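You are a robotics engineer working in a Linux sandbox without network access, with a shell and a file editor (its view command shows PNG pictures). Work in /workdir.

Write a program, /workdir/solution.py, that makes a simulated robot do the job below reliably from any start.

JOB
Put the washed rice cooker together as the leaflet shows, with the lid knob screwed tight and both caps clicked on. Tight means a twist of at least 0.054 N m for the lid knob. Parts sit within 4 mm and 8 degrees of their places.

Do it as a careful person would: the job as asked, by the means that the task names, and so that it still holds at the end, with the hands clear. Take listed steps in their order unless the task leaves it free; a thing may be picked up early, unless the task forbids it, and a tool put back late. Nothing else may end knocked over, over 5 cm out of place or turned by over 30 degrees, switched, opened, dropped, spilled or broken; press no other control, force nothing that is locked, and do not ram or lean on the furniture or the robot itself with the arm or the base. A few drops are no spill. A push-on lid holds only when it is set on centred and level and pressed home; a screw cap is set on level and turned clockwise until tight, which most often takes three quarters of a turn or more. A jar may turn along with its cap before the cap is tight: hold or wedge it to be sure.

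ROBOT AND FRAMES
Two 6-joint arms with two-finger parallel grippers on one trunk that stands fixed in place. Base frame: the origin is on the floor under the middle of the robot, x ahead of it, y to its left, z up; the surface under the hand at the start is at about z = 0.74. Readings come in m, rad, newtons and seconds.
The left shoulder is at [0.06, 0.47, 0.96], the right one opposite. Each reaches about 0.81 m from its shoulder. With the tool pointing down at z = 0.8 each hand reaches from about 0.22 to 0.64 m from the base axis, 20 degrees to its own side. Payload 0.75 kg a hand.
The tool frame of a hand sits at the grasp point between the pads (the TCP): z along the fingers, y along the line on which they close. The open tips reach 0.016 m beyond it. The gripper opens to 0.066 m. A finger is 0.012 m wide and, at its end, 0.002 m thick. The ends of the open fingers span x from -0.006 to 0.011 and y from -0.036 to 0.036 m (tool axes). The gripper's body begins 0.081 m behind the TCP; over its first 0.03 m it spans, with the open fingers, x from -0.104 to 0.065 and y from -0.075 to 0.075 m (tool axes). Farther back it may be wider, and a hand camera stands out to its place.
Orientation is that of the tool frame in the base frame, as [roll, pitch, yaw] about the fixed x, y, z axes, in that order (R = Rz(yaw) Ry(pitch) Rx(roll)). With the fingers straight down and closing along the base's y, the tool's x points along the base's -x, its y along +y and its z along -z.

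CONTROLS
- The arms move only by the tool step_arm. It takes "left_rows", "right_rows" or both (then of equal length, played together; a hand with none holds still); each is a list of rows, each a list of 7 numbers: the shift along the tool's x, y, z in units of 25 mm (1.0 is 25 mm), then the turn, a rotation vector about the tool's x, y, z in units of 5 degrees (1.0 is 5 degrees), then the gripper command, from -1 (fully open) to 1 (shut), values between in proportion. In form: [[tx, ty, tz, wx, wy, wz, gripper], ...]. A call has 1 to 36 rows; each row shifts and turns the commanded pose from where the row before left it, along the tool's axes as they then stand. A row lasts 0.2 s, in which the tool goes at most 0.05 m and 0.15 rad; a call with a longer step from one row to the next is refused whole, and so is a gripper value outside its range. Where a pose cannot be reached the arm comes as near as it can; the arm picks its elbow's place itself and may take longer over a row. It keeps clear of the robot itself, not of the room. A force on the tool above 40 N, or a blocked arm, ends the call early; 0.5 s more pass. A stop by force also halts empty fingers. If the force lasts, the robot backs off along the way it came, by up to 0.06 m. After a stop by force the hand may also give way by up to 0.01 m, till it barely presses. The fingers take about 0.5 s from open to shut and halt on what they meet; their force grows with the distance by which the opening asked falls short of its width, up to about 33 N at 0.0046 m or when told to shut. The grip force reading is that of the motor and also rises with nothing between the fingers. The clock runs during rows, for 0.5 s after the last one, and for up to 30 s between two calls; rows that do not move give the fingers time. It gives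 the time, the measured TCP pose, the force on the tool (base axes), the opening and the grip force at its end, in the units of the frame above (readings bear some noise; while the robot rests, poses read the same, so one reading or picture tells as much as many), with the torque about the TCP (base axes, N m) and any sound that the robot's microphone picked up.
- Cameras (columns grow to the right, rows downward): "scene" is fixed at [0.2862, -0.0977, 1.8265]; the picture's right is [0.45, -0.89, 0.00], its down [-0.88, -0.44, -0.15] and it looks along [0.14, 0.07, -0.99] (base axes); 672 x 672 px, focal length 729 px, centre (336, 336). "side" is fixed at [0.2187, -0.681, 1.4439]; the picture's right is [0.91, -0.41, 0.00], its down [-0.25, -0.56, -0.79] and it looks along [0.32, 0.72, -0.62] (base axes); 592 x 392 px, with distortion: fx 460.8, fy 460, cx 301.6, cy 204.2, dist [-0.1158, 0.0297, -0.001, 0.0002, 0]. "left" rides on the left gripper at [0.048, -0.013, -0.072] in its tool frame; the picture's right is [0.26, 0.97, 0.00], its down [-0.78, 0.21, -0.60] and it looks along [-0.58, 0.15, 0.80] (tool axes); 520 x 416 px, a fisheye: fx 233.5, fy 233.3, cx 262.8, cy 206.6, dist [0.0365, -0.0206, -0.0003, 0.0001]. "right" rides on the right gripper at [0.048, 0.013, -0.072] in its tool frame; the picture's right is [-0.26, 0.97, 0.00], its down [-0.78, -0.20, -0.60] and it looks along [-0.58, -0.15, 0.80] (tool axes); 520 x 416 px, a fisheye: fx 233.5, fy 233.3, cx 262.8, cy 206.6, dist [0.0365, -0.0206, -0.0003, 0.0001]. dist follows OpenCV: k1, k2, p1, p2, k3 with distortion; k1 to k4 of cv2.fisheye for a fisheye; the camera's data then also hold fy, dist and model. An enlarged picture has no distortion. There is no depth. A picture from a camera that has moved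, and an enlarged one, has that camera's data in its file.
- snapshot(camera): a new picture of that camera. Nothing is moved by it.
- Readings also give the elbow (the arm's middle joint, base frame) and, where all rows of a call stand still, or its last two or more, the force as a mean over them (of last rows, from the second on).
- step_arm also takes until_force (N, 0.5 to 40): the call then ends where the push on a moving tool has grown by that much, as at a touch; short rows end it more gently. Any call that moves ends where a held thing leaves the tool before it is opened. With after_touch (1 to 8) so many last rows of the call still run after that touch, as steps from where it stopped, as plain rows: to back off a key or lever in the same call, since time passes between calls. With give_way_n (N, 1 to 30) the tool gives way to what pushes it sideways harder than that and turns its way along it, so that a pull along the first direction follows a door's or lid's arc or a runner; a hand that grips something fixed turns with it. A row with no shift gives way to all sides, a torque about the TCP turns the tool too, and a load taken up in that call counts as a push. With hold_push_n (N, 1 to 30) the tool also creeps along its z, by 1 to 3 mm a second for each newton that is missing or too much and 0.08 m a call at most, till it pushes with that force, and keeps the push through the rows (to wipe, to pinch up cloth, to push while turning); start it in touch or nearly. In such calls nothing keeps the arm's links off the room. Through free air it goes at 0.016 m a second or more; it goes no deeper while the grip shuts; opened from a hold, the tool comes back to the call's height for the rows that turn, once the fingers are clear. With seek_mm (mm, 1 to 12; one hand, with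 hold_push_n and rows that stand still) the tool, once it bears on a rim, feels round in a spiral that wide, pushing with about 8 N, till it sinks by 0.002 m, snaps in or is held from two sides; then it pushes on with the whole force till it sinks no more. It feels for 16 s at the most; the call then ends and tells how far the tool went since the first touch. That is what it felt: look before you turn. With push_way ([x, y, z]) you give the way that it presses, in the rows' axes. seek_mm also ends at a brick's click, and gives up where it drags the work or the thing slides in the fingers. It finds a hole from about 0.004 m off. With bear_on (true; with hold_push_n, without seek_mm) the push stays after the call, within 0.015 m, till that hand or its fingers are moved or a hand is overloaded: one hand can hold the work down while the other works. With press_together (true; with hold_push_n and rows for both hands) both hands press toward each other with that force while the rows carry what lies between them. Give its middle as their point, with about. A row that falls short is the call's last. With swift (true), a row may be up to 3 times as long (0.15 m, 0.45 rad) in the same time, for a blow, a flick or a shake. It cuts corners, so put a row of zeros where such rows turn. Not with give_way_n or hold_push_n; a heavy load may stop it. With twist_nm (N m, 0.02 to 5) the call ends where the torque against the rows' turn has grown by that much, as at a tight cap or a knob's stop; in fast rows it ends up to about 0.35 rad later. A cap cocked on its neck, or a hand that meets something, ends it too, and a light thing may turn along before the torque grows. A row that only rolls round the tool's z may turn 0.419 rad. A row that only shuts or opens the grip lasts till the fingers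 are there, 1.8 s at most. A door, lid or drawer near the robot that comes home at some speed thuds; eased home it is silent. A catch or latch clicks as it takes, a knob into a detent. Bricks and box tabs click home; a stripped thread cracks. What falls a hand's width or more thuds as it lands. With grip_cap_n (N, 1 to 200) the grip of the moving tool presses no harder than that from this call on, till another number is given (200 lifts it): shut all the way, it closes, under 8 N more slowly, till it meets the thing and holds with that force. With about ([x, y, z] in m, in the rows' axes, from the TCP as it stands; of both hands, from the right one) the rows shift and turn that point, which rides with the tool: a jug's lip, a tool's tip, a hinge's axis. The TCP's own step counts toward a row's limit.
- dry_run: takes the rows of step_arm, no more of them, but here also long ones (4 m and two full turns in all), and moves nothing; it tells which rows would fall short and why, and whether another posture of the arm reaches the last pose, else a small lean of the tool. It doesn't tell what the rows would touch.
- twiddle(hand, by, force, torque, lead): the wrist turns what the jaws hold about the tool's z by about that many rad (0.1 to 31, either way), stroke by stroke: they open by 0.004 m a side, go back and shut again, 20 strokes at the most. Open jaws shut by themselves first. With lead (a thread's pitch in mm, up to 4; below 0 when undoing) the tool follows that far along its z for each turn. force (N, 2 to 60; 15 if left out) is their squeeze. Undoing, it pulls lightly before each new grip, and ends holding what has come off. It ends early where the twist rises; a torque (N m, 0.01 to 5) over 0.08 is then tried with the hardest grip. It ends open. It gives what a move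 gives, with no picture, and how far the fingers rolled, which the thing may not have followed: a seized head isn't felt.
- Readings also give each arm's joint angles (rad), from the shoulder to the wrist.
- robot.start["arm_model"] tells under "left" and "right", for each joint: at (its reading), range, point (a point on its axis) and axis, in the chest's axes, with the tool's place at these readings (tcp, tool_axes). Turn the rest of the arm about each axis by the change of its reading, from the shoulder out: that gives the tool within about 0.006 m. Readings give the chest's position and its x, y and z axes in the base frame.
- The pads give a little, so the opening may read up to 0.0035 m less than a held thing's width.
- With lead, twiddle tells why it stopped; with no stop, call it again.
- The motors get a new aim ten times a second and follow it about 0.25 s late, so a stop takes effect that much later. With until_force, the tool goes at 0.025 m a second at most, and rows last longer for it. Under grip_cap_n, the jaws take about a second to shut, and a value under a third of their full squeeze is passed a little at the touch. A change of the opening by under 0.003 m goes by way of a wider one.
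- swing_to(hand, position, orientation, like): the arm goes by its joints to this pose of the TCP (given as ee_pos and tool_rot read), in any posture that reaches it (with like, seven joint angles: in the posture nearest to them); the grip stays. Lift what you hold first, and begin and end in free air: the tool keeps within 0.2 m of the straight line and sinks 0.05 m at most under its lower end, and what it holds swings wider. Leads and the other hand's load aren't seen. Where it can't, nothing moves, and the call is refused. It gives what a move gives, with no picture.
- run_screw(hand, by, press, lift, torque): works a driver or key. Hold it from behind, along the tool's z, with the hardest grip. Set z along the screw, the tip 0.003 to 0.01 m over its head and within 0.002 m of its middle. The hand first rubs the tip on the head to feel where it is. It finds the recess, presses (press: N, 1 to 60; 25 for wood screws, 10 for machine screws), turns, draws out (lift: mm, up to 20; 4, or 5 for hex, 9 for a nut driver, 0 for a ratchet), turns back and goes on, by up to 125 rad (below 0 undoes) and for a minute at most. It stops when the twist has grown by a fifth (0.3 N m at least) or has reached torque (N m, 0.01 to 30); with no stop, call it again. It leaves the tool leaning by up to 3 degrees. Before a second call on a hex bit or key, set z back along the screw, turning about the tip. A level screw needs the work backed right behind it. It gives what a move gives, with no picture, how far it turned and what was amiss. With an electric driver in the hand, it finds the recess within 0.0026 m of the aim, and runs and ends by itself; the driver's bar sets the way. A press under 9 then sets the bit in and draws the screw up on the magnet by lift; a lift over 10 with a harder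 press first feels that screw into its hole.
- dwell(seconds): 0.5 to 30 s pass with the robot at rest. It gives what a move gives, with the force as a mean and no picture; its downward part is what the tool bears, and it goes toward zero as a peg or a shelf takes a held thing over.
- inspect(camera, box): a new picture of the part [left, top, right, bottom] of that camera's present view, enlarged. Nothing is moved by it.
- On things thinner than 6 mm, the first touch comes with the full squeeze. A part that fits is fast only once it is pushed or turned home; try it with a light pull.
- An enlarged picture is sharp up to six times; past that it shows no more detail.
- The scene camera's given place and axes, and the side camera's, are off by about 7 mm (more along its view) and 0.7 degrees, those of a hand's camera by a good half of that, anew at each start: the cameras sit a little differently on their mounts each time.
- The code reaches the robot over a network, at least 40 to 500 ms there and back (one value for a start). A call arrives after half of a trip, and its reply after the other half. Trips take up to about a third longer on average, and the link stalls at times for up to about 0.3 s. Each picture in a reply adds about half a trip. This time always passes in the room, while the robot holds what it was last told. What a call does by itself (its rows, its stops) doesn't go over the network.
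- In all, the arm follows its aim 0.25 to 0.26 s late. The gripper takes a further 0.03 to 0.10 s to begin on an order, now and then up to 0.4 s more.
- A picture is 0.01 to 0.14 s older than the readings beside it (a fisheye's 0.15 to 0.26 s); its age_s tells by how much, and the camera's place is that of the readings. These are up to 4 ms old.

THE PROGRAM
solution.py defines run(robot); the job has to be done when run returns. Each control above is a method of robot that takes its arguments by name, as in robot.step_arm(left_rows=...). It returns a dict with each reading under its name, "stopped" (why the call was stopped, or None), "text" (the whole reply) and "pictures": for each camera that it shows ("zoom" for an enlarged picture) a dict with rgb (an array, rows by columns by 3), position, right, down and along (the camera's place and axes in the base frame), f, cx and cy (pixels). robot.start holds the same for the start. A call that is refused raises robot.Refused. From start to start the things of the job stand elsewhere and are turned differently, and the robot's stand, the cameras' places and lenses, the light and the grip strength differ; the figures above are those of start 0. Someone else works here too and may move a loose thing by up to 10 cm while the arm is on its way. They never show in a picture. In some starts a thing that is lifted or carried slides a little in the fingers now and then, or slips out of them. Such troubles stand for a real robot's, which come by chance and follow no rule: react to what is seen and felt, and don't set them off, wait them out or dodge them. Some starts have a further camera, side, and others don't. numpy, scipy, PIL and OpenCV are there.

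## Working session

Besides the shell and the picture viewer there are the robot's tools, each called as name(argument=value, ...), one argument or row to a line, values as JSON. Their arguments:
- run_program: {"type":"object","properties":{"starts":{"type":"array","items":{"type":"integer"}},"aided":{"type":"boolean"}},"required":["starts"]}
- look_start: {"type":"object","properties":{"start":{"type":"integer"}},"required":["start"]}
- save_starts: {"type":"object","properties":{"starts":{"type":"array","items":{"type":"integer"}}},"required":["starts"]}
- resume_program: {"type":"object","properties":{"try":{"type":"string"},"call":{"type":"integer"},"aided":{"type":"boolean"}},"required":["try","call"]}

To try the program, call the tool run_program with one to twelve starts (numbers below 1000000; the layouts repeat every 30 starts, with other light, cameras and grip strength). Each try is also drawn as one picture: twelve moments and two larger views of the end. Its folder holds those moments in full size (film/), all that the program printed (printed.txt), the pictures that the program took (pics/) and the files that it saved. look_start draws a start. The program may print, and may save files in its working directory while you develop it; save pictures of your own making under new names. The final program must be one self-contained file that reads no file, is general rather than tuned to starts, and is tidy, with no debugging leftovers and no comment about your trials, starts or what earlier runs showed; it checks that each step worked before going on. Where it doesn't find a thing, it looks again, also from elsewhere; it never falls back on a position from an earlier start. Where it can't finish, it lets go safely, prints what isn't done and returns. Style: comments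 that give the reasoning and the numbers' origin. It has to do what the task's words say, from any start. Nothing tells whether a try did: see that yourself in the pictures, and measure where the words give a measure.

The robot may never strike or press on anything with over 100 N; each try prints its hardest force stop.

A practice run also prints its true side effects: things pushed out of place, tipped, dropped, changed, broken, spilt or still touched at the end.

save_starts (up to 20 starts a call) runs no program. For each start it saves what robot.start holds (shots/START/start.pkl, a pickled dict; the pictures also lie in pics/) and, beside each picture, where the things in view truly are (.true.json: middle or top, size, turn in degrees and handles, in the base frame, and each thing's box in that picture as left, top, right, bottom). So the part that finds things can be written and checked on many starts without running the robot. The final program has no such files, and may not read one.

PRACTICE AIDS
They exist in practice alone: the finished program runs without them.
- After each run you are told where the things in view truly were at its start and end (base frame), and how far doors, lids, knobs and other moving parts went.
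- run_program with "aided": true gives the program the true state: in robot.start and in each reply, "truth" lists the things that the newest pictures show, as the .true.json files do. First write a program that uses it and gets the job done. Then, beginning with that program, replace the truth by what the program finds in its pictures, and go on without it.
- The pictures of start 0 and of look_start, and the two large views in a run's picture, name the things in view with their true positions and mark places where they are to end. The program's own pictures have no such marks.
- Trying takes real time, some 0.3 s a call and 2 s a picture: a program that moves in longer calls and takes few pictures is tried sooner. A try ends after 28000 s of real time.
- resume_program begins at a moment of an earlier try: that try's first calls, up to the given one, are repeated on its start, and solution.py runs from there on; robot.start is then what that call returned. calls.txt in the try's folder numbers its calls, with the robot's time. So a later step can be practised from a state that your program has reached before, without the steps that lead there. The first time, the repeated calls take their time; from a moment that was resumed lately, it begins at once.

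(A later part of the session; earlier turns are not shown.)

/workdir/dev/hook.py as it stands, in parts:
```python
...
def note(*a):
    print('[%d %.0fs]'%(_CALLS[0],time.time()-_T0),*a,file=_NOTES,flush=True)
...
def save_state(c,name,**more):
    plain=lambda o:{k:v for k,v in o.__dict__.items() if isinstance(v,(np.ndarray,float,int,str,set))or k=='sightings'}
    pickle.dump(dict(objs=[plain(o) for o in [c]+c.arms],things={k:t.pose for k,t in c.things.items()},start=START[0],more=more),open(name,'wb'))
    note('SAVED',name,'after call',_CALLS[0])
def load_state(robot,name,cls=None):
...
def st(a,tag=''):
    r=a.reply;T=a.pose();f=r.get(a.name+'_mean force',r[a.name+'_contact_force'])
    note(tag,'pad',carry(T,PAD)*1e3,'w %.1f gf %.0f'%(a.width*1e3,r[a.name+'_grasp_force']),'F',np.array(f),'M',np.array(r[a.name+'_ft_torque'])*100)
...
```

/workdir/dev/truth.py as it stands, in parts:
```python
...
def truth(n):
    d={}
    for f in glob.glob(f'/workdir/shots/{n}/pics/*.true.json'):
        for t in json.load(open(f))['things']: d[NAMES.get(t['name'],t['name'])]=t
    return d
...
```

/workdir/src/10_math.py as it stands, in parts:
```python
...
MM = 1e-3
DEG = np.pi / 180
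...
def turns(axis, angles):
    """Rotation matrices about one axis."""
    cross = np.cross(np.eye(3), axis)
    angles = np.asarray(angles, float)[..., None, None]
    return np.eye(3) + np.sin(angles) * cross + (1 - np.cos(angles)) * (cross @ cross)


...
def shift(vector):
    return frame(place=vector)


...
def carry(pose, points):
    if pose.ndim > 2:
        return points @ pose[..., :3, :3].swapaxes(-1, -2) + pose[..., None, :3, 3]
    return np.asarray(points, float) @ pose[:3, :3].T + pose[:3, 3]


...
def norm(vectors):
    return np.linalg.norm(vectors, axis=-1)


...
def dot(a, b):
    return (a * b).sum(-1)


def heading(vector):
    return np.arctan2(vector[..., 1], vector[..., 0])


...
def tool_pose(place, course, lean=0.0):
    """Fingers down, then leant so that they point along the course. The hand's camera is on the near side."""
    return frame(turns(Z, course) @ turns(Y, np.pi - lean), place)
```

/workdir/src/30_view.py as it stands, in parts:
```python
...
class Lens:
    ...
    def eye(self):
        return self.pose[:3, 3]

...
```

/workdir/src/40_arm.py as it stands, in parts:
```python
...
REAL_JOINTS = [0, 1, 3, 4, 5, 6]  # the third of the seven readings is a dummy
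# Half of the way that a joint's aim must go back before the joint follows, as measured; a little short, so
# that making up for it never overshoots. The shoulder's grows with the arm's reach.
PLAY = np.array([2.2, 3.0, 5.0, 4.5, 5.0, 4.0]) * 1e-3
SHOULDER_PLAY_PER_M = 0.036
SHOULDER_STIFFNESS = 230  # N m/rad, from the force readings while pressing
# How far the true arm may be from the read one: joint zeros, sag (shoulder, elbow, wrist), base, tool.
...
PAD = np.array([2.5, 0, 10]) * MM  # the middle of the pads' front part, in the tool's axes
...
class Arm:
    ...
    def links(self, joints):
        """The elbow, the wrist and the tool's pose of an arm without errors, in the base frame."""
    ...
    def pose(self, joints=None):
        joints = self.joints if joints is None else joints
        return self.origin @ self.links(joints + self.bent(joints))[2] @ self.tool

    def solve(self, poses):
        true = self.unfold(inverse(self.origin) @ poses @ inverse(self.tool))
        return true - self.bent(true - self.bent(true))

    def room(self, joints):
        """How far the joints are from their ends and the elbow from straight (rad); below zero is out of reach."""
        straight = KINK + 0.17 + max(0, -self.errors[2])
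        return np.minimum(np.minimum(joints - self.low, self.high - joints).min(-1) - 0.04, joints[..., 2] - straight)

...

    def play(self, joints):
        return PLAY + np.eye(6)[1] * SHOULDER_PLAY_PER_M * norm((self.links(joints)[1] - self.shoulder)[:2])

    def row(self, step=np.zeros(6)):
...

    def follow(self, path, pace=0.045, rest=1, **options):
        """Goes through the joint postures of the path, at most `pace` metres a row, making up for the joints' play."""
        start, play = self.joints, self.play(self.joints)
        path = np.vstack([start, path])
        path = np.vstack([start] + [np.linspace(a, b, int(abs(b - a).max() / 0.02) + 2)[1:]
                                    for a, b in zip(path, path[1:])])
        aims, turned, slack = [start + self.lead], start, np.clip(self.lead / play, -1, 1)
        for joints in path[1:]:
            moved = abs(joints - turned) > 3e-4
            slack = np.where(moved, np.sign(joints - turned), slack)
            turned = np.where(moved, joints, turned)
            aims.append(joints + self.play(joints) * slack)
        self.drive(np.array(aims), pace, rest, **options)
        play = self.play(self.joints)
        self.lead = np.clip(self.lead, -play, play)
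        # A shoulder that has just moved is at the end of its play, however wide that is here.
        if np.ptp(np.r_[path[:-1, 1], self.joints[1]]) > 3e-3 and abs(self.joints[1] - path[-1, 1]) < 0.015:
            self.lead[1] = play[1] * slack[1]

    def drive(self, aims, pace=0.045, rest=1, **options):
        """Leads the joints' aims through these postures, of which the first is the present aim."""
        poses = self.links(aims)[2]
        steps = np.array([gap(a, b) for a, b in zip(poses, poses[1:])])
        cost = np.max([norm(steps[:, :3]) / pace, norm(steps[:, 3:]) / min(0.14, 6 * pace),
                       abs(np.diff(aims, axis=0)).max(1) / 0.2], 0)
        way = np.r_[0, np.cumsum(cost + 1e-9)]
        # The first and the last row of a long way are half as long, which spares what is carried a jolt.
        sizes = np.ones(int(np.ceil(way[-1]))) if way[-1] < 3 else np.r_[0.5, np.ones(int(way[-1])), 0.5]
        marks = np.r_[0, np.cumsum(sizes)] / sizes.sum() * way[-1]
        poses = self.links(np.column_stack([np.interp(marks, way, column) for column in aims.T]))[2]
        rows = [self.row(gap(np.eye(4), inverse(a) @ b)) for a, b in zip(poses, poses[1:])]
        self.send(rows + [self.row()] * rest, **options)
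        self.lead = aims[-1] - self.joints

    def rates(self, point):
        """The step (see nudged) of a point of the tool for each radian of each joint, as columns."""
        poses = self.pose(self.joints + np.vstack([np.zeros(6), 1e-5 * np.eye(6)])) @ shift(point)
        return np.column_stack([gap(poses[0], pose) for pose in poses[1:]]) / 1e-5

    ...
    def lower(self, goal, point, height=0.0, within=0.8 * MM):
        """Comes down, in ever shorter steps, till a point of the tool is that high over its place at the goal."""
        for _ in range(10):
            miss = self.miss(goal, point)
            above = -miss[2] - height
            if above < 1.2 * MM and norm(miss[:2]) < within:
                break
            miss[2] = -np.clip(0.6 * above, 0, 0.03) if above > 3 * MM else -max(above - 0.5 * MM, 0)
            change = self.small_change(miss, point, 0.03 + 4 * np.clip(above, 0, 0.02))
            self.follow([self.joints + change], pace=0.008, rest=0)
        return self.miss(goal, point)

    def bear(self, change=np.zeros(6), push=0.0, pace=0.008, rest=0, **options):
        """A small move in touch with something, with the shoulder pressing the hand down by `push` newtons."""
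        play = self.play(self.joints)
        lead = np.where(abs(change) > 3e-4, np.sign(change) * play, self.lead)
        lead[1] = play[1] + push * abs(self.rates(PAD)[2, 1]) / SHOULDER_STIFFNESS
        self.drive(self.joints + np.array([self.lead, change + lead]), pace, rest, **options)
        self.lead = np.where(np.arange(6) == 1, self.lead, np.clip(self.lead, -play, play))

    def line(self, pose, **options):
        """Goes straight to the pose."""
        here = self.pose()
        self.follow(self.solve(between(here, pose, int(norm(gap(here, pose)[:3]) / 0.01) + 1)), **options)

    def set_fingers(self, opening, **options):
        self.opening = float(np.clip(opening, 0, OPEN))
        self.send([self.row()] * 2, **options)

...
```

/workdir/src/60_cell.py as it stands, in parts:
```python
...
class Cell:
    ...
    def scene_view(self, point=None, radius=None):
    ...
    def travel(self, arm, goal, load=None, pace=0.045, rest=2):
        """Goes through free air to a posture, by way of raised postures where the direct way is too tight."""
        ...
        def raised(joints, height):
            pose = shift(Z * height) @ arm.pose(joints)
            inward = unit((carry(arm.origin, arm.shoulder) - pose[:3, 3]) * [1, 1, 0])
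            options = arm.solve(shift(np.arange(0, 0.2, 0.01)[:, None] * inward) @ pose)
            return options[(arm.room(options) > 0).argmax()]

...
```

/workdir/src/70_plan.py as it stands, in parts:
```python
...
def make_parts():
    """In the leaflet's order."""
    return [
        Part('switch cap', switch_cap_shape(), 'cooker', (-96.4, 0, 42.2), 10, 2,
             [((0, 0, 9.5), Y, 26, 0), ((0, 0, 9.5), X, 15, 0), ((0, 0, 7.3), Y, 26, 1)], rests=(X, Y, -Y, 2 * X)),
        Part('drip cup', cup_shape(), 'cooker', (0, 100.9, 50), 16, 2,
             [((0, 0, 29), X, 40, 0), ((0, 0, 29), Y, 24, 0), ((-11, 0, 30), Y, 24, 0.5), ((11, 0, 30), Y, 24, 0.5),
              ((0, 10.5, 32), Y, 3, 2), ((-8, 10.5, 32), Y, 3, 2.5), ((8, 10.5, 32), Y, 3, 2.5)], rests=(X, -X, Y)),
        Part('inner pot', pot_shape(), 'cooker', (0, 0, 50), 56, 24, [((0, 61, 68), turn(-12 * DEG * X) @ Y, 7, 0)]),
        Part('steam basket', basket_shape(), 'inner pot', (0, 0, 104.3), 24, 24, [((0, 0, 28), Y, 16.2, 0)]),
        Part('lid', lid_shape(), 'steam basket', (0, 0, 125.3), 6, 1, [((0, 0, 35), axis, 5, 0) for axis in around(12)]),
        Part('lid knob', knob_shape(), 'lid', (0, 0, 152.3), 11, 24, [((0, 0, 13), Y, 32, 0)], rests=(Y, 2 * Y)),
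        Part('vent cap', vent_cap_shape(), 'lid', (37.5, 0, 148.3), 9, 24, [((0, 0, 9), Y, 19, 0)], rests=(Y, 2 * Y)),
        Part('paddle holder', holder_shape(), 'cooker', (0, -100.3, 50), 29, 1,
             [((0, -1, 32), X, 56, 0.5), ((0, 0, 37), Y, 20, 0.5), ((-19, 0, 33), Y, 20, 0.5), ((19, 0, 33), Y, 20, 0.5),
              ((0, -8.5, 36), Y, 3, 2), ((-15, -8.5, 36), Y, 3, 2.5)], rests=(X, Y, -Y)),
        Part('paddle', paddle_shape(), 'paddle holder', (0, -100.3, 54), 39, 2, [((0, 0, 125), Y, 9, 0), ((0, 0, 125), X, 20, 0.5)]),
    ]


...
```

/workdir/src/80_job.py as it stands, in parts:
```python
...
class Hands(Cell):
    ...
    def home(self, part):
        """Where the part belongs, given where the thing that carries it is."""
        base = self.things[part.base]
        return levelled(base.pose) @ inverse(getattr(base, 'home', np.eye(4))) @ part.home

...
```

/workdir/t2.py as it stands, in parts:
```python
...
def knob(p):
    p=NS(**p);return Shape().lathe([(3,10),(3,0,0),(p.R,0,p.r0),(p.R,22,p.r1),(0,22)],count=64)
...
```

```bash
cd /workdir; ls runs exp dev shots | head -150; cat dev/sim.py dev/truth.py dev/b2.py dev/show.py dev/pick.py dev/tr.py dev/build.py
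```

```text
dev:
__pycache__
arm.pkl
b2.py
ba.py
base.py
build.py
cooker.json
hook.py
joints.py
kin.py
models.py
mont.py
pick.py
show.py
sim.py
tr.py
truth.py
world.json

exp:
e1.py
e10.py
e2.py
e3.py
e4.py
e5.py
e6.py
e7.py
e8.py
e9.py

runs:
001_start0
004_start0
005_start0
006_start0
007_start1
008_start1
008_start2
009_start1
010_start23
011_start23
012_start0
013_start23
014_start0
015_start23
016_start0
017_start0
018_start0
019_start0
020_start6
021_start6
022_start6
023_start1
023_start2

shots:
0
1
10
11
12
13
14
15
16
17
18
19
2
20
21
22
23
24
25
26
27
28
29
3
30
31
32
33
34
35
36
37
38
39
4
5
6
7
8
9
exec(open('/workdir/dev/b2.py').read())
from truth import truth
LONG={'pot':'inner pot','basket':'steam basket','lid':'lid','cup':'drip cup','holder':'paddle holder','paddle':'paddle','knob':'lid knob','vent':'vent cap','switch':'switch cap'}
PARTS=make_parts()
def true_pose(part,t,c):
    R=turns(Z,(t['yaw']+90)*DEG);tl=t['tilt']*DEG
    if t['tilt']==90: R=R@turn((X if part.name=='paddle holder' else Y)*tl)
    elif t['tilt']>5: R=turn(Y*tl*(1 if part.name=='lid' else -1))@R
    return frame(R,np.array(t['centre'])-c-R@part.middle)
def layout(n):
    d=truth(n);c=np.r_[np.array(d['cooker']['centre'][:2])-[-.015,.011],.75]
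    ce=Cell(Fake(pickle.load(open(f'/workdir/shots/{n}/start.pkl','rb'))));del ce.things['unknown']
    for a in ce.arms: a.base=shift(-c);a.set_errors(a.errors)
    for p in PARTS:
        k=[k for k in LONG if LONG[k]==p.name][0];ce.things[p.name]=p.at(true_pose(p,d[k],c))
    ce.things['stand']=Thing('stand',stand_shape(),shift([-.16,-.276,0]))
    ce.things['trunk']=Thing('trunk', Shape().block(cuboid(-200, 195, -700, 700, 500, 820), spacing=0),ce.arms[0].base)
    return ce
def desc(m):
    f=lambda T:'%d@%d'%((np.pi-tilt(T))/DEG,heading(T[:3,2])/DEG)
    return f"{m.arm.name[0].upper()}w{m.width*1e3:.0f}:{f(m.pick)}>{f(m.drop)}"
if __name__=='__main__':
    print([(p.name,p.grasps.shape[:2]) for p in PARTS])
    for n in [int(a) for a in sys.argv[1:]] or range(30):
        ce=layout(n);s=f'{n}';t=time.time()
        for p in PARTS:
            p=ce.things[p.name];ms=plan(ce.arms,p,ce.obstacles(p.name));s+=f' |{p.name.split()[-1][:3]} '+(' '.join(desc(m) for m in ms) or 'NONE');p.pose=p.home
        print(s,'%.0fs'%(time.time()-t),flush=True)
import json,glob,numpy as np
NAMES={'inner pot':'pot','steam basket':'basket','cooker lid':'lid','drip cup':'cup','paddle holder':'holder','rice paddle':'paddle','lid knob':'knob','vent cap':'vent','switch cap':'switch','rice cooker':'cooker'}
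def truth(n):
    d={}
    for f in glob.glob(f'/workdir/shots/{n}/pics/*.true.json'):
        for t in json.load(open(f))['things']: d[NAMES.get(t['name'],t['name'])]=t
    return d
if __name__=='__main__':
  for n in range(30):
    d=truth(n);c=np.array(d['cooker']['centre'][:2])-[-.015,.011]
    s=f"{n:2d} c({c[0]:.3f},{c[1]:.3f}) L{np.hypot(c[0]-.06,c[1]-.47):.2f} R{np.hypot(c[0]-.06,c[1]+.47):.2f}"
    for k in ('switch','cup','lid','knob','vent','holder'):
        if k in d:
            t=d[k];p=(np.array(t['centre'][:2])-c)*1000;s+=f" {k[:2]}({p[0]:.0f},{p[1]:.0f}|{t['yaw']:.0f}"+(f"/{t['tilt']}" if t['tilt'] else '')+")"
    print(s)
import glob,pickle,sys,json,time
sys.path.insert(0,'/workdir/dev')
for f in sorted(glob.glob('/workdir/src/*.py')): exec(compile(open(f).read(),f,'exec'))
from mont import mont
note=print
np.set_printoptions(precision=1,suppress=True,linewidth=170)
def rundir(run): return sorted(glob.glob(f'/workdir/runs/{run}*'))[-1] if run else sorted(glob.glob('/workdir/runs/*'))[-1]
def load(run=''): return pickle.load(open(rundir(run)+'/log2.pkl','rb'))
def toview(e):
    v=View.__new__(View);v.__dict__.update(e['lens']);v.pose=v.pose.copy();v.rgb=e['rgb'];v.screens=[];v.blurred={}
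    v.tone=np.log(cv2.GaussianBlur(v.rgb.astype(np.float32),(0,0),.8)+14)
    if 'tool' in e: v.screens=[(finger_screen(e['width']),e['tool'])]
    v.e=e;return v
def views(run='',tag=None): return {e['n']:toview(e) for e in load(run) if e['kind']=='view' and (tag is None or e['tag'] in tag.split(','))}
def draw(v,items=(),up=1,gain=1.0):
    im=cv2.resize(np.clip(v.rgb[:,:,::-1]*float(gain),0,255).astype(np.uint8),None,fx=up,fy=up,interpolation=cv2.INTER_CUBIC)
    for k,(s,T) in enumerate(items):
        for p in v.edges(s,T)[2]:
            cv2.circle(im,tuple(int(x) for x in ((p+.5)*up-.5)*16),16,[(0,255,255),(255,0,255),(0,255,0)][k%3],-1,cv2.LINE_AA,4)
    for k,P in enumerate(getattr(v,'e',{}).get('marks',[]) if not items else []):
        for p in P: cv2.circle(im,tuple(int(x) for x in ((p+.5)*up-.5)*16),16,[(0,255,255),(255,0,255),(0,255,0)][k%3],-1,cv2.LINE_AA,4)
    return im
def plane(v,T,o,a,b,ra,rb,k=4,gain=2.,grid=10):
    A,B=np.meshgrid(np.arange(ra[0]*k,ra[1]*k)/k,np.arange(rb[1]*k,rb[0]*k,-1)/k)
    P=carry(T,(np.array(o)+A[...,None]*a+B[...,None]*b)*MM)
    im=np.clip(sample(v.rgb,v.pixels(P))[:,:,::-1]*float(gain),0,255).astype(np.uint8).copy()
    for x in range(ra[0],ra[1],grid): im[::6,(x-ra[0])*k]=(0,255,255);cv2.putText(im,str(x),((x-ra[0])*k,10),0,.33,(0,0,255))
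    for x in range(rb[1],rb[0],-grid): im[(rb[1]-x)*k,::6]=(0,255,255);cv2.putText(im,str(x),(0,(rb[1]-x)*k+4),0,.33,(0,0,255))
    return im
class Fake:
    def __init__(s,start): s.start=start
def cell(run='',name='cal.pkl',start=None):
    d=rundir(run);c=Cell(Fake(pickle.load(open((start or d)+'/start.pkl','rb'))))
    for o,x in zip([c]+c.arms,pickle.load(open(d+'/'+name,'rb'))): o.__dict__.update(x)
    return c
exec(open('/workdir/dev/b2.py').read())
# show.py RUN tags width cols [all] [gain]
V=views(sys.argv[1],sys.argv[2]);mode=sys.argv[5] if len(sys.argv)>5 else 'zoom'
L=[(n,v) for n,v in V.items() if mode=='all' or (mode=='zoom')!=v.fisheye]
mont([draw(v,gain=float(sys.argv[6]) if len(sys.argv)>6 else 1.2) for n,v in L],'/workdir/v/a.png',int(sys.argv[4]),int(sys.argv[3]),[f"{n} {v.e['cam']} {v.e['tag']}" for n,v in L])
exec(open('/workdir/dev/b2.py').read())
# pick.py RUN n,n,n width cols [gain]
V=views(sys.argv[1]);L=[(int(n),V[int(n)]) for n in sys.argv[2].split(',')]
mont([draw(v,gain=float(sys.argv[5]) if len(sys.argv)>5 else 1.2) for n,v in L],'/workdir/v/a.png',int(sys.argv[4]),int(sys.argv[3]),[f"{n} {v.e['cam']} {v.e['tag']}" for n,v in L])
exec(open('/workdir/dev/joints.py').read().split("if __name__")[0])
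# tr.py RUN hand from to [dir with start.pkl]
I=lambda x:' '.join('%5.0f'%v for v in x)
for n,q,dq,o,tau,k,Q in trace(sys.argv[1],sys.argv[2],rundir(sys.argv[5]) if len(sys.argv)>5 else None):
    if int(sys.argv[3])<=n<=int(sys.argv[4]): print('%3d %2d q2 %.2f'%(n,k,q[2]),'|',I((Q[-1]-Q[0])*1e3),'|',I(dq*1e3),'|',I(o*1e3))
import sys,glob
src=''.join(open(f).read() for f in sorted(glob.glob('/workdir/src/*.py')))
if len(sys.argv)>1: src+='\n\n'+open('/workdir/dev/hook.py').read()+open(sys.argv[1]).read()
open('/workdir/solution.py','w').write(src)
```

View /workdir/start0/pics/000_scene.png

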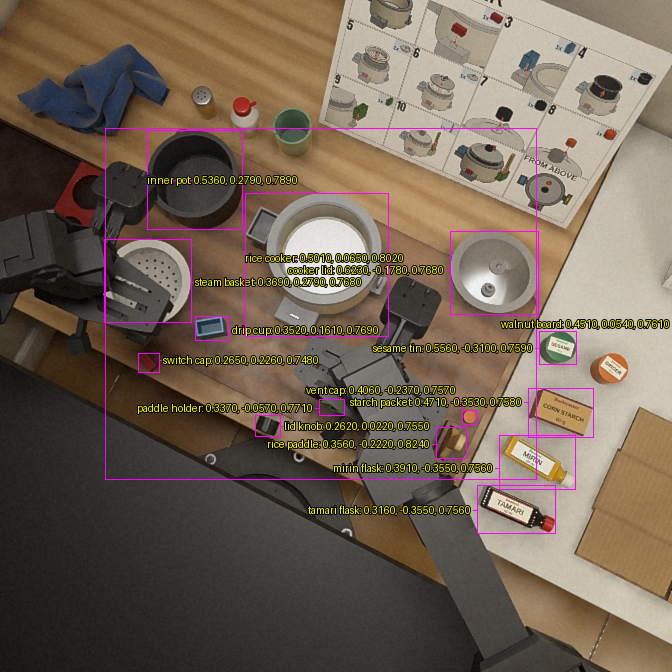

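```bash
cd /workdir && python3 - <<'E'
import re
p='src/40_arm.py';s=open(p).read()
s=s.replace('''# Half of the way that a joint's aim must go back before the joint follows, as measured; a little short, so
# that making up for it never overshoots. The shoulder's grows with the arm's reach.
PLAY = np.array([2.2, 3.0, 5.0, 4.5, 5.0, 4.0]) * 1e-3
SHOULDER_PLAY_PER_M = 0.036
''','''# Friction gives each joint a play: half of the way that its aim must go back before it follows (rad, measured).
# The shoulder also hangs below its aim, by so much for each metre that the elbow, the wrist and the tool
# reach out, and its play grows by a share of that.
PLAY = np.array([2.1, 4.5, 6.0, 3.2, 4.0, 3.4]) * 1e-3
SAG_PER_M, PLAY_PER_SAG = (0.015, 0.0184, 0.0173), 0.72
SHOULDER = np.eye(6)[1]
''')
s=s.replace('''    def play(self, joints):
        return PLAY + np.eye(6)[1] * SHOULDER_PLAY_PER_M * norm((self.links(joints)[1] - self.shoulder)[:2])
''','''    def reaches(self, joints):
        """How far the elbow, the wrist and the tool stand out from the shoulder."""
        elbow, wrist, tool = self.links(joints)
        outward = turns(Z, self.sign * joints[..., 0])[..., 0]
        return np.stack([dot(p - self.shoulder, outward) for p in (elbow, wrist, tool[..., :3, 3])], -1)

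    def sag(self, joints):
        return (self.reaches(joints) @ SAG_PER_M)[..., None] * SHOULDER

    def play(self, joints):
        return PLAY + PLAY_PER_SAG * self.sag(joints)

    def strain(self, joints, push):
        """The further lead of the shoulder that presses the hand down by so many newtons."""
        return push * self.reaches(joints)[..., 2:] / SHOULDER_STIFFNESS * SHOULDER
''')
a=s.index('    def follow(');b=s.index('    def drive(')
s=s[:a]+'''    def follow(self, path, pace=0.045, rest=2, push=0.0, **options):
        """Goes through the joint postures of the path, at most `pace` metres a row, making up for the joints' play."""
        start = self.joints
        path = np.vstack([start, path])
        path = np.vstack([start] + [np.linspace(a, b, int(abs(b - a).max() / 0.02) + 2)[1:]
                                    for a, b in zip(path, path[1:])])
        turned, slacks = start, [np.clip(self.lead / self.play(start), -1, 1)]
        for joints in path[1:]:
            moved = abs(joints - turned) > 3e-4
            slacks.append(np.where(moved, np.sign(joints - turned), slacks[-1]))
            turned = np.where(moved, joints, turned)
        aims = path + self.play(path) * slacks + self.strain(path, push)
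        self.drive(np.vstack([start + self.lead, aims[1:]]), pace, rest, **options)
        play = self.play(self.joints)
        self.lead = np.where(SHOULDER * push, self.lead, np.clip(self.lead, -play, play))
        # A shoulder that has just moved freely is at the end of its play, however wide that is here.
        way, since = slacks[-1][1], np.flatnonzero(np.r_[True, np.array(slacks)[1:, 1] != slacks[-1][1]])[-1]
        asked, went = way * (path[-1, 1] - path[since, 1]), way * (self.joints[1] - path[since, 1])
        if not push and went > max(2e-3, min(0.5 * asked, 0.008)):
            self.lead[1] = way * play[1]

'''+s[b:]
s=s.replace('''    def drive(self, aims, pace=0.045, rest=1, **options):
        """Leads the joints' aims through these postures, of which the first is the present aim."""
        poses = self.links(aims)[2]
''','''    def drive(self, aims, pace, rest, **options):
        """Leads the joints' aims through these postures, of which the first is the present aim."""
        last, aims = aims[-1], aims - self.sag(aims)
        poses = self.links(aims)[2]
''').replace("self.lead = aims[-1] - self.joints","self.lead = last - self.joints")
s=s.replace("self.follow([self.joints + change], pace=0.008, rest=0)","self.follow([self.joints + change], pace=0.008)")
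s=s.replace("def bear(self, change=np.zeros(6), push=0.0, pace=0.008, rest=0, **options):","def bear(self, change=np.zeros(6), push=0.0, pace=0.008, rest=2, **options):")
s=s.replace('''        lead = np.where(abs(change) > 3e-4, np.sign(change) * play, self.lead)
        lead[1] = play[1] + push * abs(self.rates(PAD)[2, 1]) / SHOULDER_STIFFNESS
''','''        lead = np.where(abs(change) > 3e-4, np.sign(change) * play, self.lead)
        lead = np.where(SHOULDER, play + self.strain(self.joints, push), lead)
''').replace("np.where(np.arange(6) == 1, self.lead,","np.where(SHOULDER, self.lead,")
open(p,'w').write(s)
p='src/70_plan.py';s=open(p).read()
s=s.replace("'cooker', (0, 0, 50), 56, 24","'cooker', (0, 0, 45), 60, 24").replace("(0, 0, 104.3)","(0, 0, 99.3)").replace("(0, 0, 125.3)","(0, 0, 120.3)").replace("(0, 0, 152.3)","(0, 0, 147.3)").replace("(37.5, 0, 148.3)","(37.5, 0, 143.3)")
open(p,'w').write(s)
E
tail -5 runs/022_start6/calls.txt; head -3 runs/022_start6/calls.txt; tail -30 runs/022_start6/notes.txt
```

```text
208 307.6 s step_arm
209 308.5 s step_arm
210 309.4 s step_arm
211 310.7 s step_arm
212 312.0 s step_arm
1 4.7 s step_arm
2 7.5 s step_arm
3 7.7 s snapshot
[77 126s]   down [ 0.9 -0.   2.8] lead [-0.2 26.4  2.  -4.5 -3.   4. ] Fz -1.0
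[77 126s] seat True
[78 128s] push 3 [ 0.  -0.6  5.7 19.6 -1.8  7.1]
[78 128s]  pad [  2.3   1.  155. ] w 4.8 gf 33 F [-0.6 -0.5  3.2] M [ -6.  13. -11.]
[80 134s] open pad [  2.7   0.5 153.8] w 10.8 gf 0 F [2.9 5.5 2.8] M [-2.  3. -6.]
[83 138s] base lid 0.14 [-1.7 -0.8 -3.  -3.3  4.7 -5. ]
[83 138s] off [ -1.8  -0.3  -3.   -3.3   4.7 -12. ]
[83 138s] SAVED s5.pkl after call 83
[83 138s] ===== lid knob Lw32:15@-54>15@-30
[86 143s] look lid knob 0.42 [ 1.1 -0.7  0.2  1.9  2.2 -0. ]
[89 146s] pick miss [-0.3 -0.2  5.9 -5.1  6.1  5.9]
[90 148s] shut pad [-157.1  -99.5    7. ] w 30.9 gf 33 F [-2.8  3.   6.5] M [ 9. 18. -8.]
[91 150s] lifted pad [-156.   -97.7   34.8] w 30.9 gf 33 F [ 1.  -1.8 -4.6] M [-16. -13.  -1.]
[96 156s] held 0.55 [ 0.4 -0.8 -1.1 -1.3 40.3  1.4]
[96 156s] base lid 0.31 [-1.1  0.5 -5.2 -0.3  0.5 -0.1]
[103 163s] hover [ -0.3   0.4 -10.6 -24.7 -32.8   0. ]
[103 163s]   feel [ -0.3   0.4 -10.6] lead [-2.2 18.1 -3.7 -0.2  4.9  3.3] Fz -1.4
[104 164s]   feel [ 0.7 -0.5 -4.9] lead [-1.5 17.9  1.6 -2.3 -3.   0.5] Fz -1.6
[104 164s]   down [ 0.7 -0.5 -4.9] lead [-1.5 17.9  1.6 -2.3 -3.   0.5] Fz -1.6
[105 166s]   down [-1.3  0.6 -3. ] lead [-0.9 23.2  5.  -2.6 -5.  -3.2] Fz 9.6
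[106 168s]   down [-1.6  0.6 -2.9] lead [ 2.2 30.8  2.8 -4.5  2.7  4. ] Fz 14.7
[107 169s]   down [-1.6  0.7 -2.9] lead [ 2.2 27.1  5.  -4.5 -4.   4. ] Fz 13.8
[108 171s]   down [-1.6  0.7 -2.8] lead [ 1.8 28.9  5.  -0.9  0.3  0.7] Fz 14.8
[109 173s] seat True
[110 175s] push 3 [ -1.8   0.8  -2.8 -18.4 -14.   -1.7]
[110 175s]  pad [  2.9  -1.4 155.7] w 30.7 gf 33 F [ 6.2 -3.8 15.7] M [22. 21.  3.]
[111 177s] push 6 [ -1.9   0.9  -2.7 -17.2 -12.4  -1.7]
[111 177s]  pad [  3.   -1.5 155.6] w 30.7 gf 32 F [ 5.3 -2.8 16.7] M [26. 27.  5.]
[111 177s] SAVED knob.pkl after call 111
[111 177s] end
```

```bash
cd /workdir && cat > exp/e11.py <<'E'
def tr(c,tag=''):
    c.scene_view();T=c.robot.truth
    note(tag,*[f"{k[:9]} {np.array(T[k]['centre'])*1e3} y{T[k]['yaw']} t{T[k]['tilt']};" for k in ('lid knob','cooker lid','steam basket','inner pot','rice cooker') if k in T])
def experiment(robot):
    c=load_state(robot,'../022_start6/knob.pkl');a=c.arms[0]
    for k in ('inner pot','steam basket','lid'): c.things[k].pose[2,3]=c.things[k].home[2,3]
    a.lead[1]=a.play(a.joints)[1]+a.strain(a.joints,14)[1]
    tr(c,'begin');note(c.robot.truth['lid knob'])
    a.bear(push=-2);st(a,'unloaded');a.set_fingers(.048);st(a,'open');tr(c)
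    a.line(raised(a.pose(),.02),pace=.012);st(a,'up')
    axis=c.things['lid'].pose[:3,3]*[1,1,0]+Z*(.1503+.013)
    courses=np.arange(-180,180,5)*DEG
    for lean in (0,10,20,30,40,50,60):
        J=a.solve(tool_pose(axis,courses,lean*DEG)@shift(-PAD));ok=a.room(J)>.03
        note(lean,courses[ok][[0,-1]]/DEG if ok.any() else None,ok.sum()*5)
    lean=30*DEG;mid=heading(axis-carry(a.origin,a.shoulder));note('mid',mid/DEG)
    for k in range(9):
        P=tool_pose(axis,mid+np.linspace(45,-45,19)*DEG,lean)@shift(-PAD)
        if k==0: c.travel(a,a.solve(raised(P[0],.02)))
        else: a.follow(a.solve(raised(P[::-1],.004)))
        st(a,'back')
        m=a.lower(P[0],PAD,0,within=1.2*MM);note('miss',m*1e3)
        a.set_fingers(0);st(a,'shut')
        a.bear(push=5);st(a,'push')
        for part in (slice(1,7),slice(7,13),slice(13,19)):
            a.follow(a.solve(P[part]),pace=.012,push=5);st(a,'turn')
        a.follow([a.joints]);a.set_fingers(.048);st(a,'open');tr(c,k)
E
python3 dev/build.py exp/e11.py
```

```text
(no output)
```

resume_program(
  try="022_start6",
  call=212,
  aided=true,
)

```text
start 6: the program ran to its end; ended at 524 s after 109 calls; force stops 0; side effects: none; picture: runs/024_start6/film.png
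truly, at the start (base frame, m): inner pot middle [0.536, 0.329, 0.789], turned -90.0 degrees; steam basket middle [0.324, 0.322, 0.768], turned -76.0 degrees; cooker lid middle [0.506, -0.135, 0.769], turned 16.0 degrees; drip cup middle [0.352, 0.147, 0.769], turned 101.0 degrees; paddle holder middle [0.298, -0.108, 0.771], turned 116.0 degrees; rice paddle middle [0.356, -0.172, 0.824], turned -90.0 degrees; lid knob middle [0.36, 0.007, 0.761], turned 96.0 degrees; vent cap middle [0.343, 0.213, 0.757], turned 143.0 degrees; switch cap middle [0.375, -0.113, 0.757], turned 72.0 degrees; tamari flask middle [0.316, -0.305, 0.756], turned -87.0 degrees; mirin flask middle [0.391, -0.305, 0.756], turned -94.0 degrees; rice cooker middle [0.501, 0.115, 0.802], turned -90.0 degrees; walnut board middle [0.451, 0.104, 0.761], turned -90.0 degrees; starch packet middle [0.471, -0.303, 0.758], turned -85.0 degrees; sesame tin middle [0.556, -0.26, 0.759], turned -82.0 degrees; ginger tin middle [0.561, -0.34, 0.76], turned -102.0 degrees
truly, at the end (base frame, m): inner pot middle [0.518, 0.102, 0.834], turned -60.0 degrees; steam basket middle [0.518, 0.102, 0.867], turned -150.0 degrees; cooker lid middle [0.517, 0.102, 0.889], turned -94.0 degrees; drip cup middle [0.516, 0.205, 0.819], turned 90.0 degrees; paddle holder middle [0.298, -0.109, 0.771], turned 116.0 degrees; rice paddle middle [0.357, -0.172, 0.824], turned -90.0 degrees; lid knob middle [0.517, 0.102, 0.909], turned 22.0 degrees; vent cap middle [0.343, 0.213, 0.757], turned 143.0 degrees; switch cap middle [0.42, 0.102, 0.801], turned 91.0 degrees; rice cooker middle [0.502, 0.114, 0.802], turned -89.0 degrees; walnut board middle [0.451, 0.104, 0.761], turned -90.0 degrees; green teacup middle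 [0.674, 0.239, 0.773], turned -90.0 degrees; white cruet middle [0.666, 0.319, 0.778], turned -50.0 degrees; brown carton left bottom flap middle [0.336, -0.475, 0.748], turned to 0.0 degrees (shut 90.0, open 0.0); brown carton front bottom flap middle [0.332, -0.505, 0.742], turned to 0.0 degrees (shut 90.0, open 0.0); brown carton left wall middle [0.416, -0.475, 0.748], turned to 2.0 degrees (shut 90.0, open 0.0)
truly, parts that move: brown carton left bottom flap turns from 90 (shut) to 0 (open) degrees: 0 at the start, 0 to 0 on the way, 0 at the end; brown carton front bottom flap turns from 90 (shut) to 0 (open) degrees: 0 at the start, 0 to 0 on the way, 0 at the end; brown carton left wall turns from 90 (shut) to 0 (open) degrees: 2 at the start, 2 to 2 on the way, 2 at the end
```

```bash
cd /workdir && cat runs/024_start6/notes.txt; cat runs/024_start6/printed.txt
```

```text
[1 125s] begin lid knob [518. 102. 911.] y119.0 t0; cooker li [518. 102. 889.] y-89.0 t0; steam bas [519. 102. 867.] y-149.0 t0; inner pot [518. 102. 834.] y-59.0 t0; rice cook [502. 115. 802.] y-89.0 t0;
[1 125s] {'name': 'lid knob', 'centre': [0.518, 0.102, 0.911], 'size': [0.032, 0.032, 0.022], 'yaw': 119.0, 'tilt': 0, 'foot_top_z': [0.9, 0.922]}
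[2 128s] unloaded pad [  2.   -1.4 155.4] w 30.7 gf 33 F [10.6 -7.5  5.3] M [13. 23.  2.]
[3 130s] open pad [  0.3  -1.7 155.1] w 47.9 gf 0 F [ 4.1 -2.9  1.1] M [-14. -11.   0.]
[4 130s]  lid knob [518. 102. 911.] y119.0 t0; cooker li [518. 102. 889.] y-89.0 t0; steam bas [518. 102. 867.] y-149.0 t0; inner pot [518. 102. 834.] y-59.0 t0; rice cook [502. 115. 802.] y-89.0 t0;
[5 131s] up pad [ -2.1  -1.  184.1] w 47.9 gf 0 F [-0.9  0.8 -4. ] M [-12. -15.   0.]
[5 131s] 0 None 0
[5 131s] 10 [-115.   40.] 160
[5 131s] 20 [-120.   45.] 170
[5 131s] 30 [-120.   45.] 170
[5 131s] 40 [-120.   45.] 170
[5 131s] 50 [-120.   45.] 155
[5 131s] 60 [-120.   45.] 160
[5 131s] mid -38.581164507620436
[6 132s] back pad [  0.7  -0.9 184.6] w 47.9 gf 0 F [ 1.3 -1.   2.9] M [10. 13.  8.]
[9 135s] miss [ 0.4  0.3 -0.6  2.1 -2.6 -0.2]
[10 136s] shut pad [  0.1  -0.8 163.6] w 30.6 gf 33 F [ 0.5 -1.8  5.1] M [17. 15.  8.]
[11 138s] push pad [  0.2  -0.8 163.5] w 30.6 gf 33 F [-1.7  0.1  8.2] M [ 6. 18. 11.]
[12 144s] turn pad [  1.5  -0.9 163.5] w 30.6 gf 33 F [ 6.8 -6.4  2.9] M [20. 20.  4.]
[13 150s] turn pad [  0.8  -0.4 163.7] w 30.6 gf 34 F [-7.   4.8  4.3] M [ -8. -14.   6.]
[14 156s] turn pad [  1.4  -0.1 163.8] w 30.6 gf 33 F [-6.8  3.8  4. ] M [ -5. -15.  12.]
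[16 159s] open pad [  1.2  -0.2 163.7] w 47.5 gf 0 F [-3.1  1.8  1.1] M [ -2. -17.   8.]
[17 160s] 0 lid knob [518. 102. 911.] y29.0 t0; cooker li [518. 102. 889.] y-89.0 t0; steam bas [518. 102. 867.] y-150.0 t0; inner pot [518. 102. 834.] y-59.0 t0; rice cook [502. 115. 802.] y-89.0 t0;
[18 162s] back pad [ -1.4   0.1 166.2] w 47.5 gf 0 F [-6.5  7.7 -0.9] M [-20.  -4. -11.]
[19 162s] miss [ 0.6  0.3 -0.9 -5.6 -5.7  1.3]
[20 164s] shut pad [ -0.2  -1.3 164.3] w 30.7 gf 33 F [-6.7  7.5 -0.3] M [-9. -3. -5.]
[21 167s] push pad [  0.1  -1.5 164.1] w 30.7 gf 33 F [-7.7  7.9  3.9] M [-25.   0.  -7.]
[22 172s] turn pad [  0.8  -1.  164. ] w 30.7 gf 32 F [ 6.3 -5.9  2.9] M [24. -4.  4.]
[23 177s] turn pad [  1.7  -0.8 164. ] w 30.6 gf 32 F [-7.3  5.2  4.9] M [ 3. -8.  4.]
[24 182s] turn pad [  1.9  -0.3 163.9] w 30.6 gf 33 F [-7.   4.5  4.4] M [ -3. -36.  11.]
[26 185s] open pad [  1.7   0.9 162.4] w 47.5 gf 0 F [ 2.2 -0.8  2.7] M [-3. 12.  0.]
[27 186s] 1 lid knob [518. 101. 911.] y-62.0 t0; cooker li [518. 101. 889.] y-89.0 t0; steam bas [518. 102. 867.] y-150.0 t0; inner pot [518. 102. 834.] y-59.0 t0; rice cook [502. 115. 802.] y-89.0 t0;
[28 188s] back pad [ -1.4  -0.4 167.1] w 47.5 gf 0 F [-6.4  7.8 -0.9] M [-17.  -4. -11.]
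[32 191s] miss [ -0.5  -0.1   0.1 -10.   -0.8  -5.2]
[33 192s] shut pad [  0.6  -0.9 163. ] w 30.7 gf 33 F [-0.8  1.4  3. ] M [7. 1. 2.]
[34 195s] push pad [  0.8  -1.1 163. ] w 30.7 gf 33 F [-2.8  2.8  6.2] M [3. 7. 1.]
[35 201s] turn pad [  1.   -0.5 163.1] w 30.4 gf 33 F [ 7.8 -7.2  1.7] M [36. -7.  6.]
[36 207s] turn pad [  1.4  -0.4 162.8] w 30.4 gf 33 F [-7.5  5.8  4. ] M [  4. -25.   3.]
[37 212s] turn pad [  1.4  -0.1 163.2] w 30.4 gf 32 F [-6.2  4.   2.3] M [  1. -22.  11.]
[39 216s] open pad [  0.9  -0.1 163.1] w 47.5 gf 0 F [-5.2  3.3 -0.4] M [ -8. -14.   6.]
[40 216s] 2 lid knob [518. 102. 910.] y-153.0 t0; cooker li [518. 102. 889.] y-90.0 t0; steam bas [518. 102. 867.] y-150.0 t0; inner pot [518. 102. 834.] y-60.0 t0; rice cook [502. 115. 802.] y-89.0 t0;
[41 218s] back pad [ -1.1  -0.8 167.6] w 47.5 gf 0 F [-6.4  7.7 -1.1] M [-16.  -6.  -9.]
[43 219s] miss [ 0.7 -0.2 -1.  -5.6 -6.7 -3.7]
[44 221s] shut pad [ -0.2  -0.9 164.3] w 30.6 gf 33 F [-6.9  7.2  0.1] M [-5. -5. -3.]
[45 224s] push pad [  0.3  -1.  164.2] w 30.6 gf 33 F [-7.7  6.7  4.5] M [19. 14.  8.]
[46 231s] turn pad [  2.1  -1.3 164.2] w 30.4 gf 33 F [ 5.7 -5.8  2.2] M [18. -5.  2.]
[47 237s] turn pad [  1.8  -0.3 164.1] w 30.4 gf 33 F [-7.6  4.9  5. ] M [ -7. -33.   6.]
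[48 241s] turn pad [  2.6  -0.4 163.9] w 30.4 gf 33 F [-6.9  3.6  5.3] M [-18. -14.  13.]
[50 245s] open pad [  2.3   0.5 162.9] w 47.5 gf 0 F [ 2.5 -1.1  3.1] M [-3.  8. -5.]
[51 245s] 3 lid knob [519. 101. 910.] y116.0 t0; cooker li [519. 101. 889.] y-90.0 t0; steam bas [518. 102. 867.] y-150.0 t0; inner pot [518. 102. 834.] y-60.0 t0; rice cook [502. 114. 802.] y-89.0 t0;
[52 247s] back pad [ -1.6   1.2 164.2] w 47.5 gf 0 F [-6.6  7.7 -1.1] M [-18.  -6.  -9.]
[53 247s] miss [ 0.4 -0.3 -0.  -0.4 -4.6  0.3]
[54 249s] shut pad [  0.2  -1.3 163.3] w 30.6 gf 33 F [-7.2  8.4  0. ] M [-6. -6. -5.]
[55 252s] push pad [  1.   -1.7 163.2] w 30.4 gf 33 F [-7.8  9.1  3.2] M [-25. -14. -13.]
[56 261s] turn pad [  1.6  -1.  163.1] w 30.4 gf 33 F [ 6.9 -5.5  2.2] M [16.  3.  5.]
[57 268s] turn pad [  2.   -0.8 163.1] w 30.4 gf 33 F [-4.9  4.4  4.1] M [ 15. -15.   0.]
[58 274s] turn pad [  1.9  -0.9 163.2] w 30.4 gf 33 F [-4.7  3.8  4.1] M [17. -2. -2.]
[60 277s] open pad [  1.6  -0.8 162.7] w 48.4 gf 0 F [0.2 0.3 1.9] M [10. 14. -7.]
[61 278s] 4 lid knob [518. 100. 910.] y25.0 t0; cooker li [518. 100. 889.] y-91.0 t0; steam bas [518. 102. 867.] y-150.0 t0; inner pot [518. 102. 834.] y-60.0 t0; rice cook [502. 114. 802.] y-89.0 t0;
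[62 280s] back pad [ -0.8  -1.2 167. ] w 48.4 gf 0 F [-6.7  7.6 -0.8] M [-18. -10. -11.]
[66 282s] miss [ -0.3  -0.1   0.5 -10.1   1.2  -5.2]
[67 285s] shut pad [  0.   -1.1 162.4] w 30.3 gf 33 F [ 1.4 -0.6  3.5] M [ 3. -1.  4.]
[68 287s] push pad [  0.1  -1.1 162.4] w 30.3 gf 32 F [-1.1  1.2  7.3] M [-1.  4.  2.]
[69 294s] turn pad [  0.2  -0.9 162.5] w 30.3 gf 33 F [ 7.1 -6.6  1.2] M [19.  2.  2.]
[70 302s] turn pad [  0.8  -0.9 162.4] w 30.3 gf 34 F [-8.2  5.7  2.6] M [  7. -38.   6.]
[71 309s] turn pad [  1.1  -0.8 162.5] w 30.3 gf 33 F [-7.9  4.5  1.9] M [-25. -39.  10.]
[73 312s] open pad [  0.7  -0.6 162.7] w 48.3 gf 0 F [-5.   3.2 -0.7] M [-3. -3.  2.]
[74 313s] 5 lid knob [517. 101. 910.] y-66.0 t0; cooker li [517. 101. 889.] y-92.0 t0; steam bas [518. 102. 867.] y-150.0 t0; inner pot [518. 102. 834.] y-60.0 t0; rice cook [502. 114. 802.] y-89.0 t0;
[75 315s] back pad [ -0.5  -0.5 168.7] w 48.3 gf 0 F [-6.3  6.9 -1. ] M [-14.  -8.  -7.]
[77 316s] miss [ -0.   -0.3  -0.8 -11.7  -3.8   0.8]
[78 318s] shut pad [  0.2  -1.  164.1] w 30.3 gf 32 F [-5.3  6.7  0.1] M [-14.  -1.  -7.]
[79 321s] push pad [  0.3  -1.1 164. ] w 30.3 gf 33 F [-4.6  4.6  4.8] M [17. 21.  9.]
[80 327s] turn pad [  0.4  -1.4 163.9] w 30.3 gf 33 F [ 3.8 -4.3  0.2] M [ -2. -30.  -4.]
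[81 335s] turn pad [  0.4  -1.5 163.9] w 30.3 gf 33 F [-7.8  5.2  3.4] M [ 12. -29.   6.]
[82 341s] turn pad [  0.9  -1.6 163.8] w 30.3 gf 33 F [-8.9  5.1  3. ] M [-18. -32.  12.]
[84 345s] open pad [ -0.1  -0.9 164. ] w 48.3 gf 0 F [-6.4  3.4 -0.7] M [ -7. -14.   6.]
[85 346s] 6 lid knob [517. 101. 909.] y-157.0 t0; cooker li [517. 101. 889.] y-92.0 t0; steam bas [518. 102. 867.] y-150.0 t0; inner pot [518. 102. 834.] y-60.0 t0; rice cook [502. 114. 802.] y-89.0 t0;
[86 348s] back pad [  0.1   0.1 168.4] w 48.3 gf 0 F [-6.8  7.7 -1.1] M [-15.  -6.  -9.]
[89 349s] miss [-0.5  0.6 -0.9 -5.7 -0.7 -4.7]
[90 352s] shut pad [  0.5  -1.3 163.9] w 30.3 gf 33 F [-1.3  2.3  1.3] M [-29.  -8. -11.]
[91 354s] push pad [  0.8  -1.5 163.8] w 30.3 gf 33 F [-1.6  1.2  7.9] M [-33.   4.  -3.]
[92 362s] turn pad [  0.4  -1.4 163.9] w 30.3 gf 33 F [ 7.4 -6.   1.2] M [  6. -11.   0.]
[93 371s] turn pad [  0.3  -1.4 163.9] w 30.3 gf 33 F [-7.7  5.2  3.2] M [  4. -29.   6.]
[94 379s] turn pad [  0.1  -1.5 164. ] w 30.3 gf 33 F [-9.   5.5  2. ] M [-20. -34.  15.]
[96 383s] open pad [ -0.6  -1.3 163.7] w 48.3 gf 0 F [-8.1  4.8 -1. ] M [ -5. -17.  10.]
[97 384s] 7 lid knob [516. 102. 909.] y113.0 t0; cooker li [516. 102. 889.] y-93.0 t0; steam bas [518. 102. 867.] y-150.0 t0; inner pot [518. 102. 834.] y-60.0 t0; rice cook [502. 114. 802.] y-89.0 t0;
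[98 385s] back pad [  0.6  -0.1 169.3] w 48.3 gf 0 F [-6.8  7.9 -0.9] M [-22.  -6.  -8.]
[101 387s] miss [ 0.1  0.5 -0.8 -7.5  0.3 -0.7]
[102 390s] shut pad [ -0.2  -1.5 163.8] w 30.1 gf 33 F [-3.6  3.9  0.3] M [ 3. 10.  1.]
[103 393s] push pad [  0.   -1.7 163.8] w 30.1 gf 33 F [-4.7  4.4  5.3] M [ 2. 31. 13.]
[104 401s] turn pad [  0.9  -2.5 163.8] w 30.1 gf 33 F [ 6.6 -6.2  2.5] M [29. 26.  3.]
[105 409s] turn pad [  0.8  -1.9 163.6] w 30.1 gf 33 F [-6.3  2.8  3.9] M [ -8. -40.   6.]
[106 415s] turn pad [  0.5  -1.5 163.8] w 30.1 gf 33 F [-8.1  3.2  4.5] M [ -1. -43.  12.]
[108 418s] open pad [  0.6  -0.3 162.9] w 48.1 gf 0 F [-0.1 -0.3  2.2] M [ -8. -16.  12.]
[109 419s] 8 lid knob [517. 102. 909.] y22.0 t0; cooker li [517. 102. 889.] y-94.0 t0; steam bas [518. 102. 867.] y-150.0 t0; inner pot [518. 102. 834.] y-60.0 t0; rice cook [502. 114. 802.] y-89.0 t0;
[109 419s] end
```

```bash
cd /workdir && python3 - <<'E'
s=open('exp/e11.py').read()
a=s.index("    for k in range(9):")
s=s[:a]+'''    for k in range(14):
        span=70 if k<7 else 30
        P=tool_pose(axis,mid+np.linspace(span,-span,29)*DEG,lean)@shift(-PAD)
        if k in(0,7): a.line(raised(a.pose(),.01));c.travel(a,a.solve(raised(P[0],.015)))
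        else: a.follow(a.solve(raised(P[::-1],.003)))
        m=a.lower(P[0],PAD,0,within=1.2*MM);note('miss',m*1e3)
        a.set_fingers(0);st(a,'shut')
        try: a.follow(a.solve(P[1:]),pace=.024 if k<7 else .012,push=6,twist_nm=.12);st(a,'turn')
        except Trouble as e: note('STOP',e,heading(a.pose()[:3,2])/DEG-mid/DEG);st(a)
        a.follow([a.joints]);a.set_fingers(.048);st(a,'open');tr(c,k)
        save_state(c,f'k{k}.pkl')
        if abs(robot.truth['cooker lid']['yaw']+90)>25: break
'''
open('exp/e11.py','w').write(s)
E
python3 dev/build.py exp/e11.py
```

```text
(no output)
```

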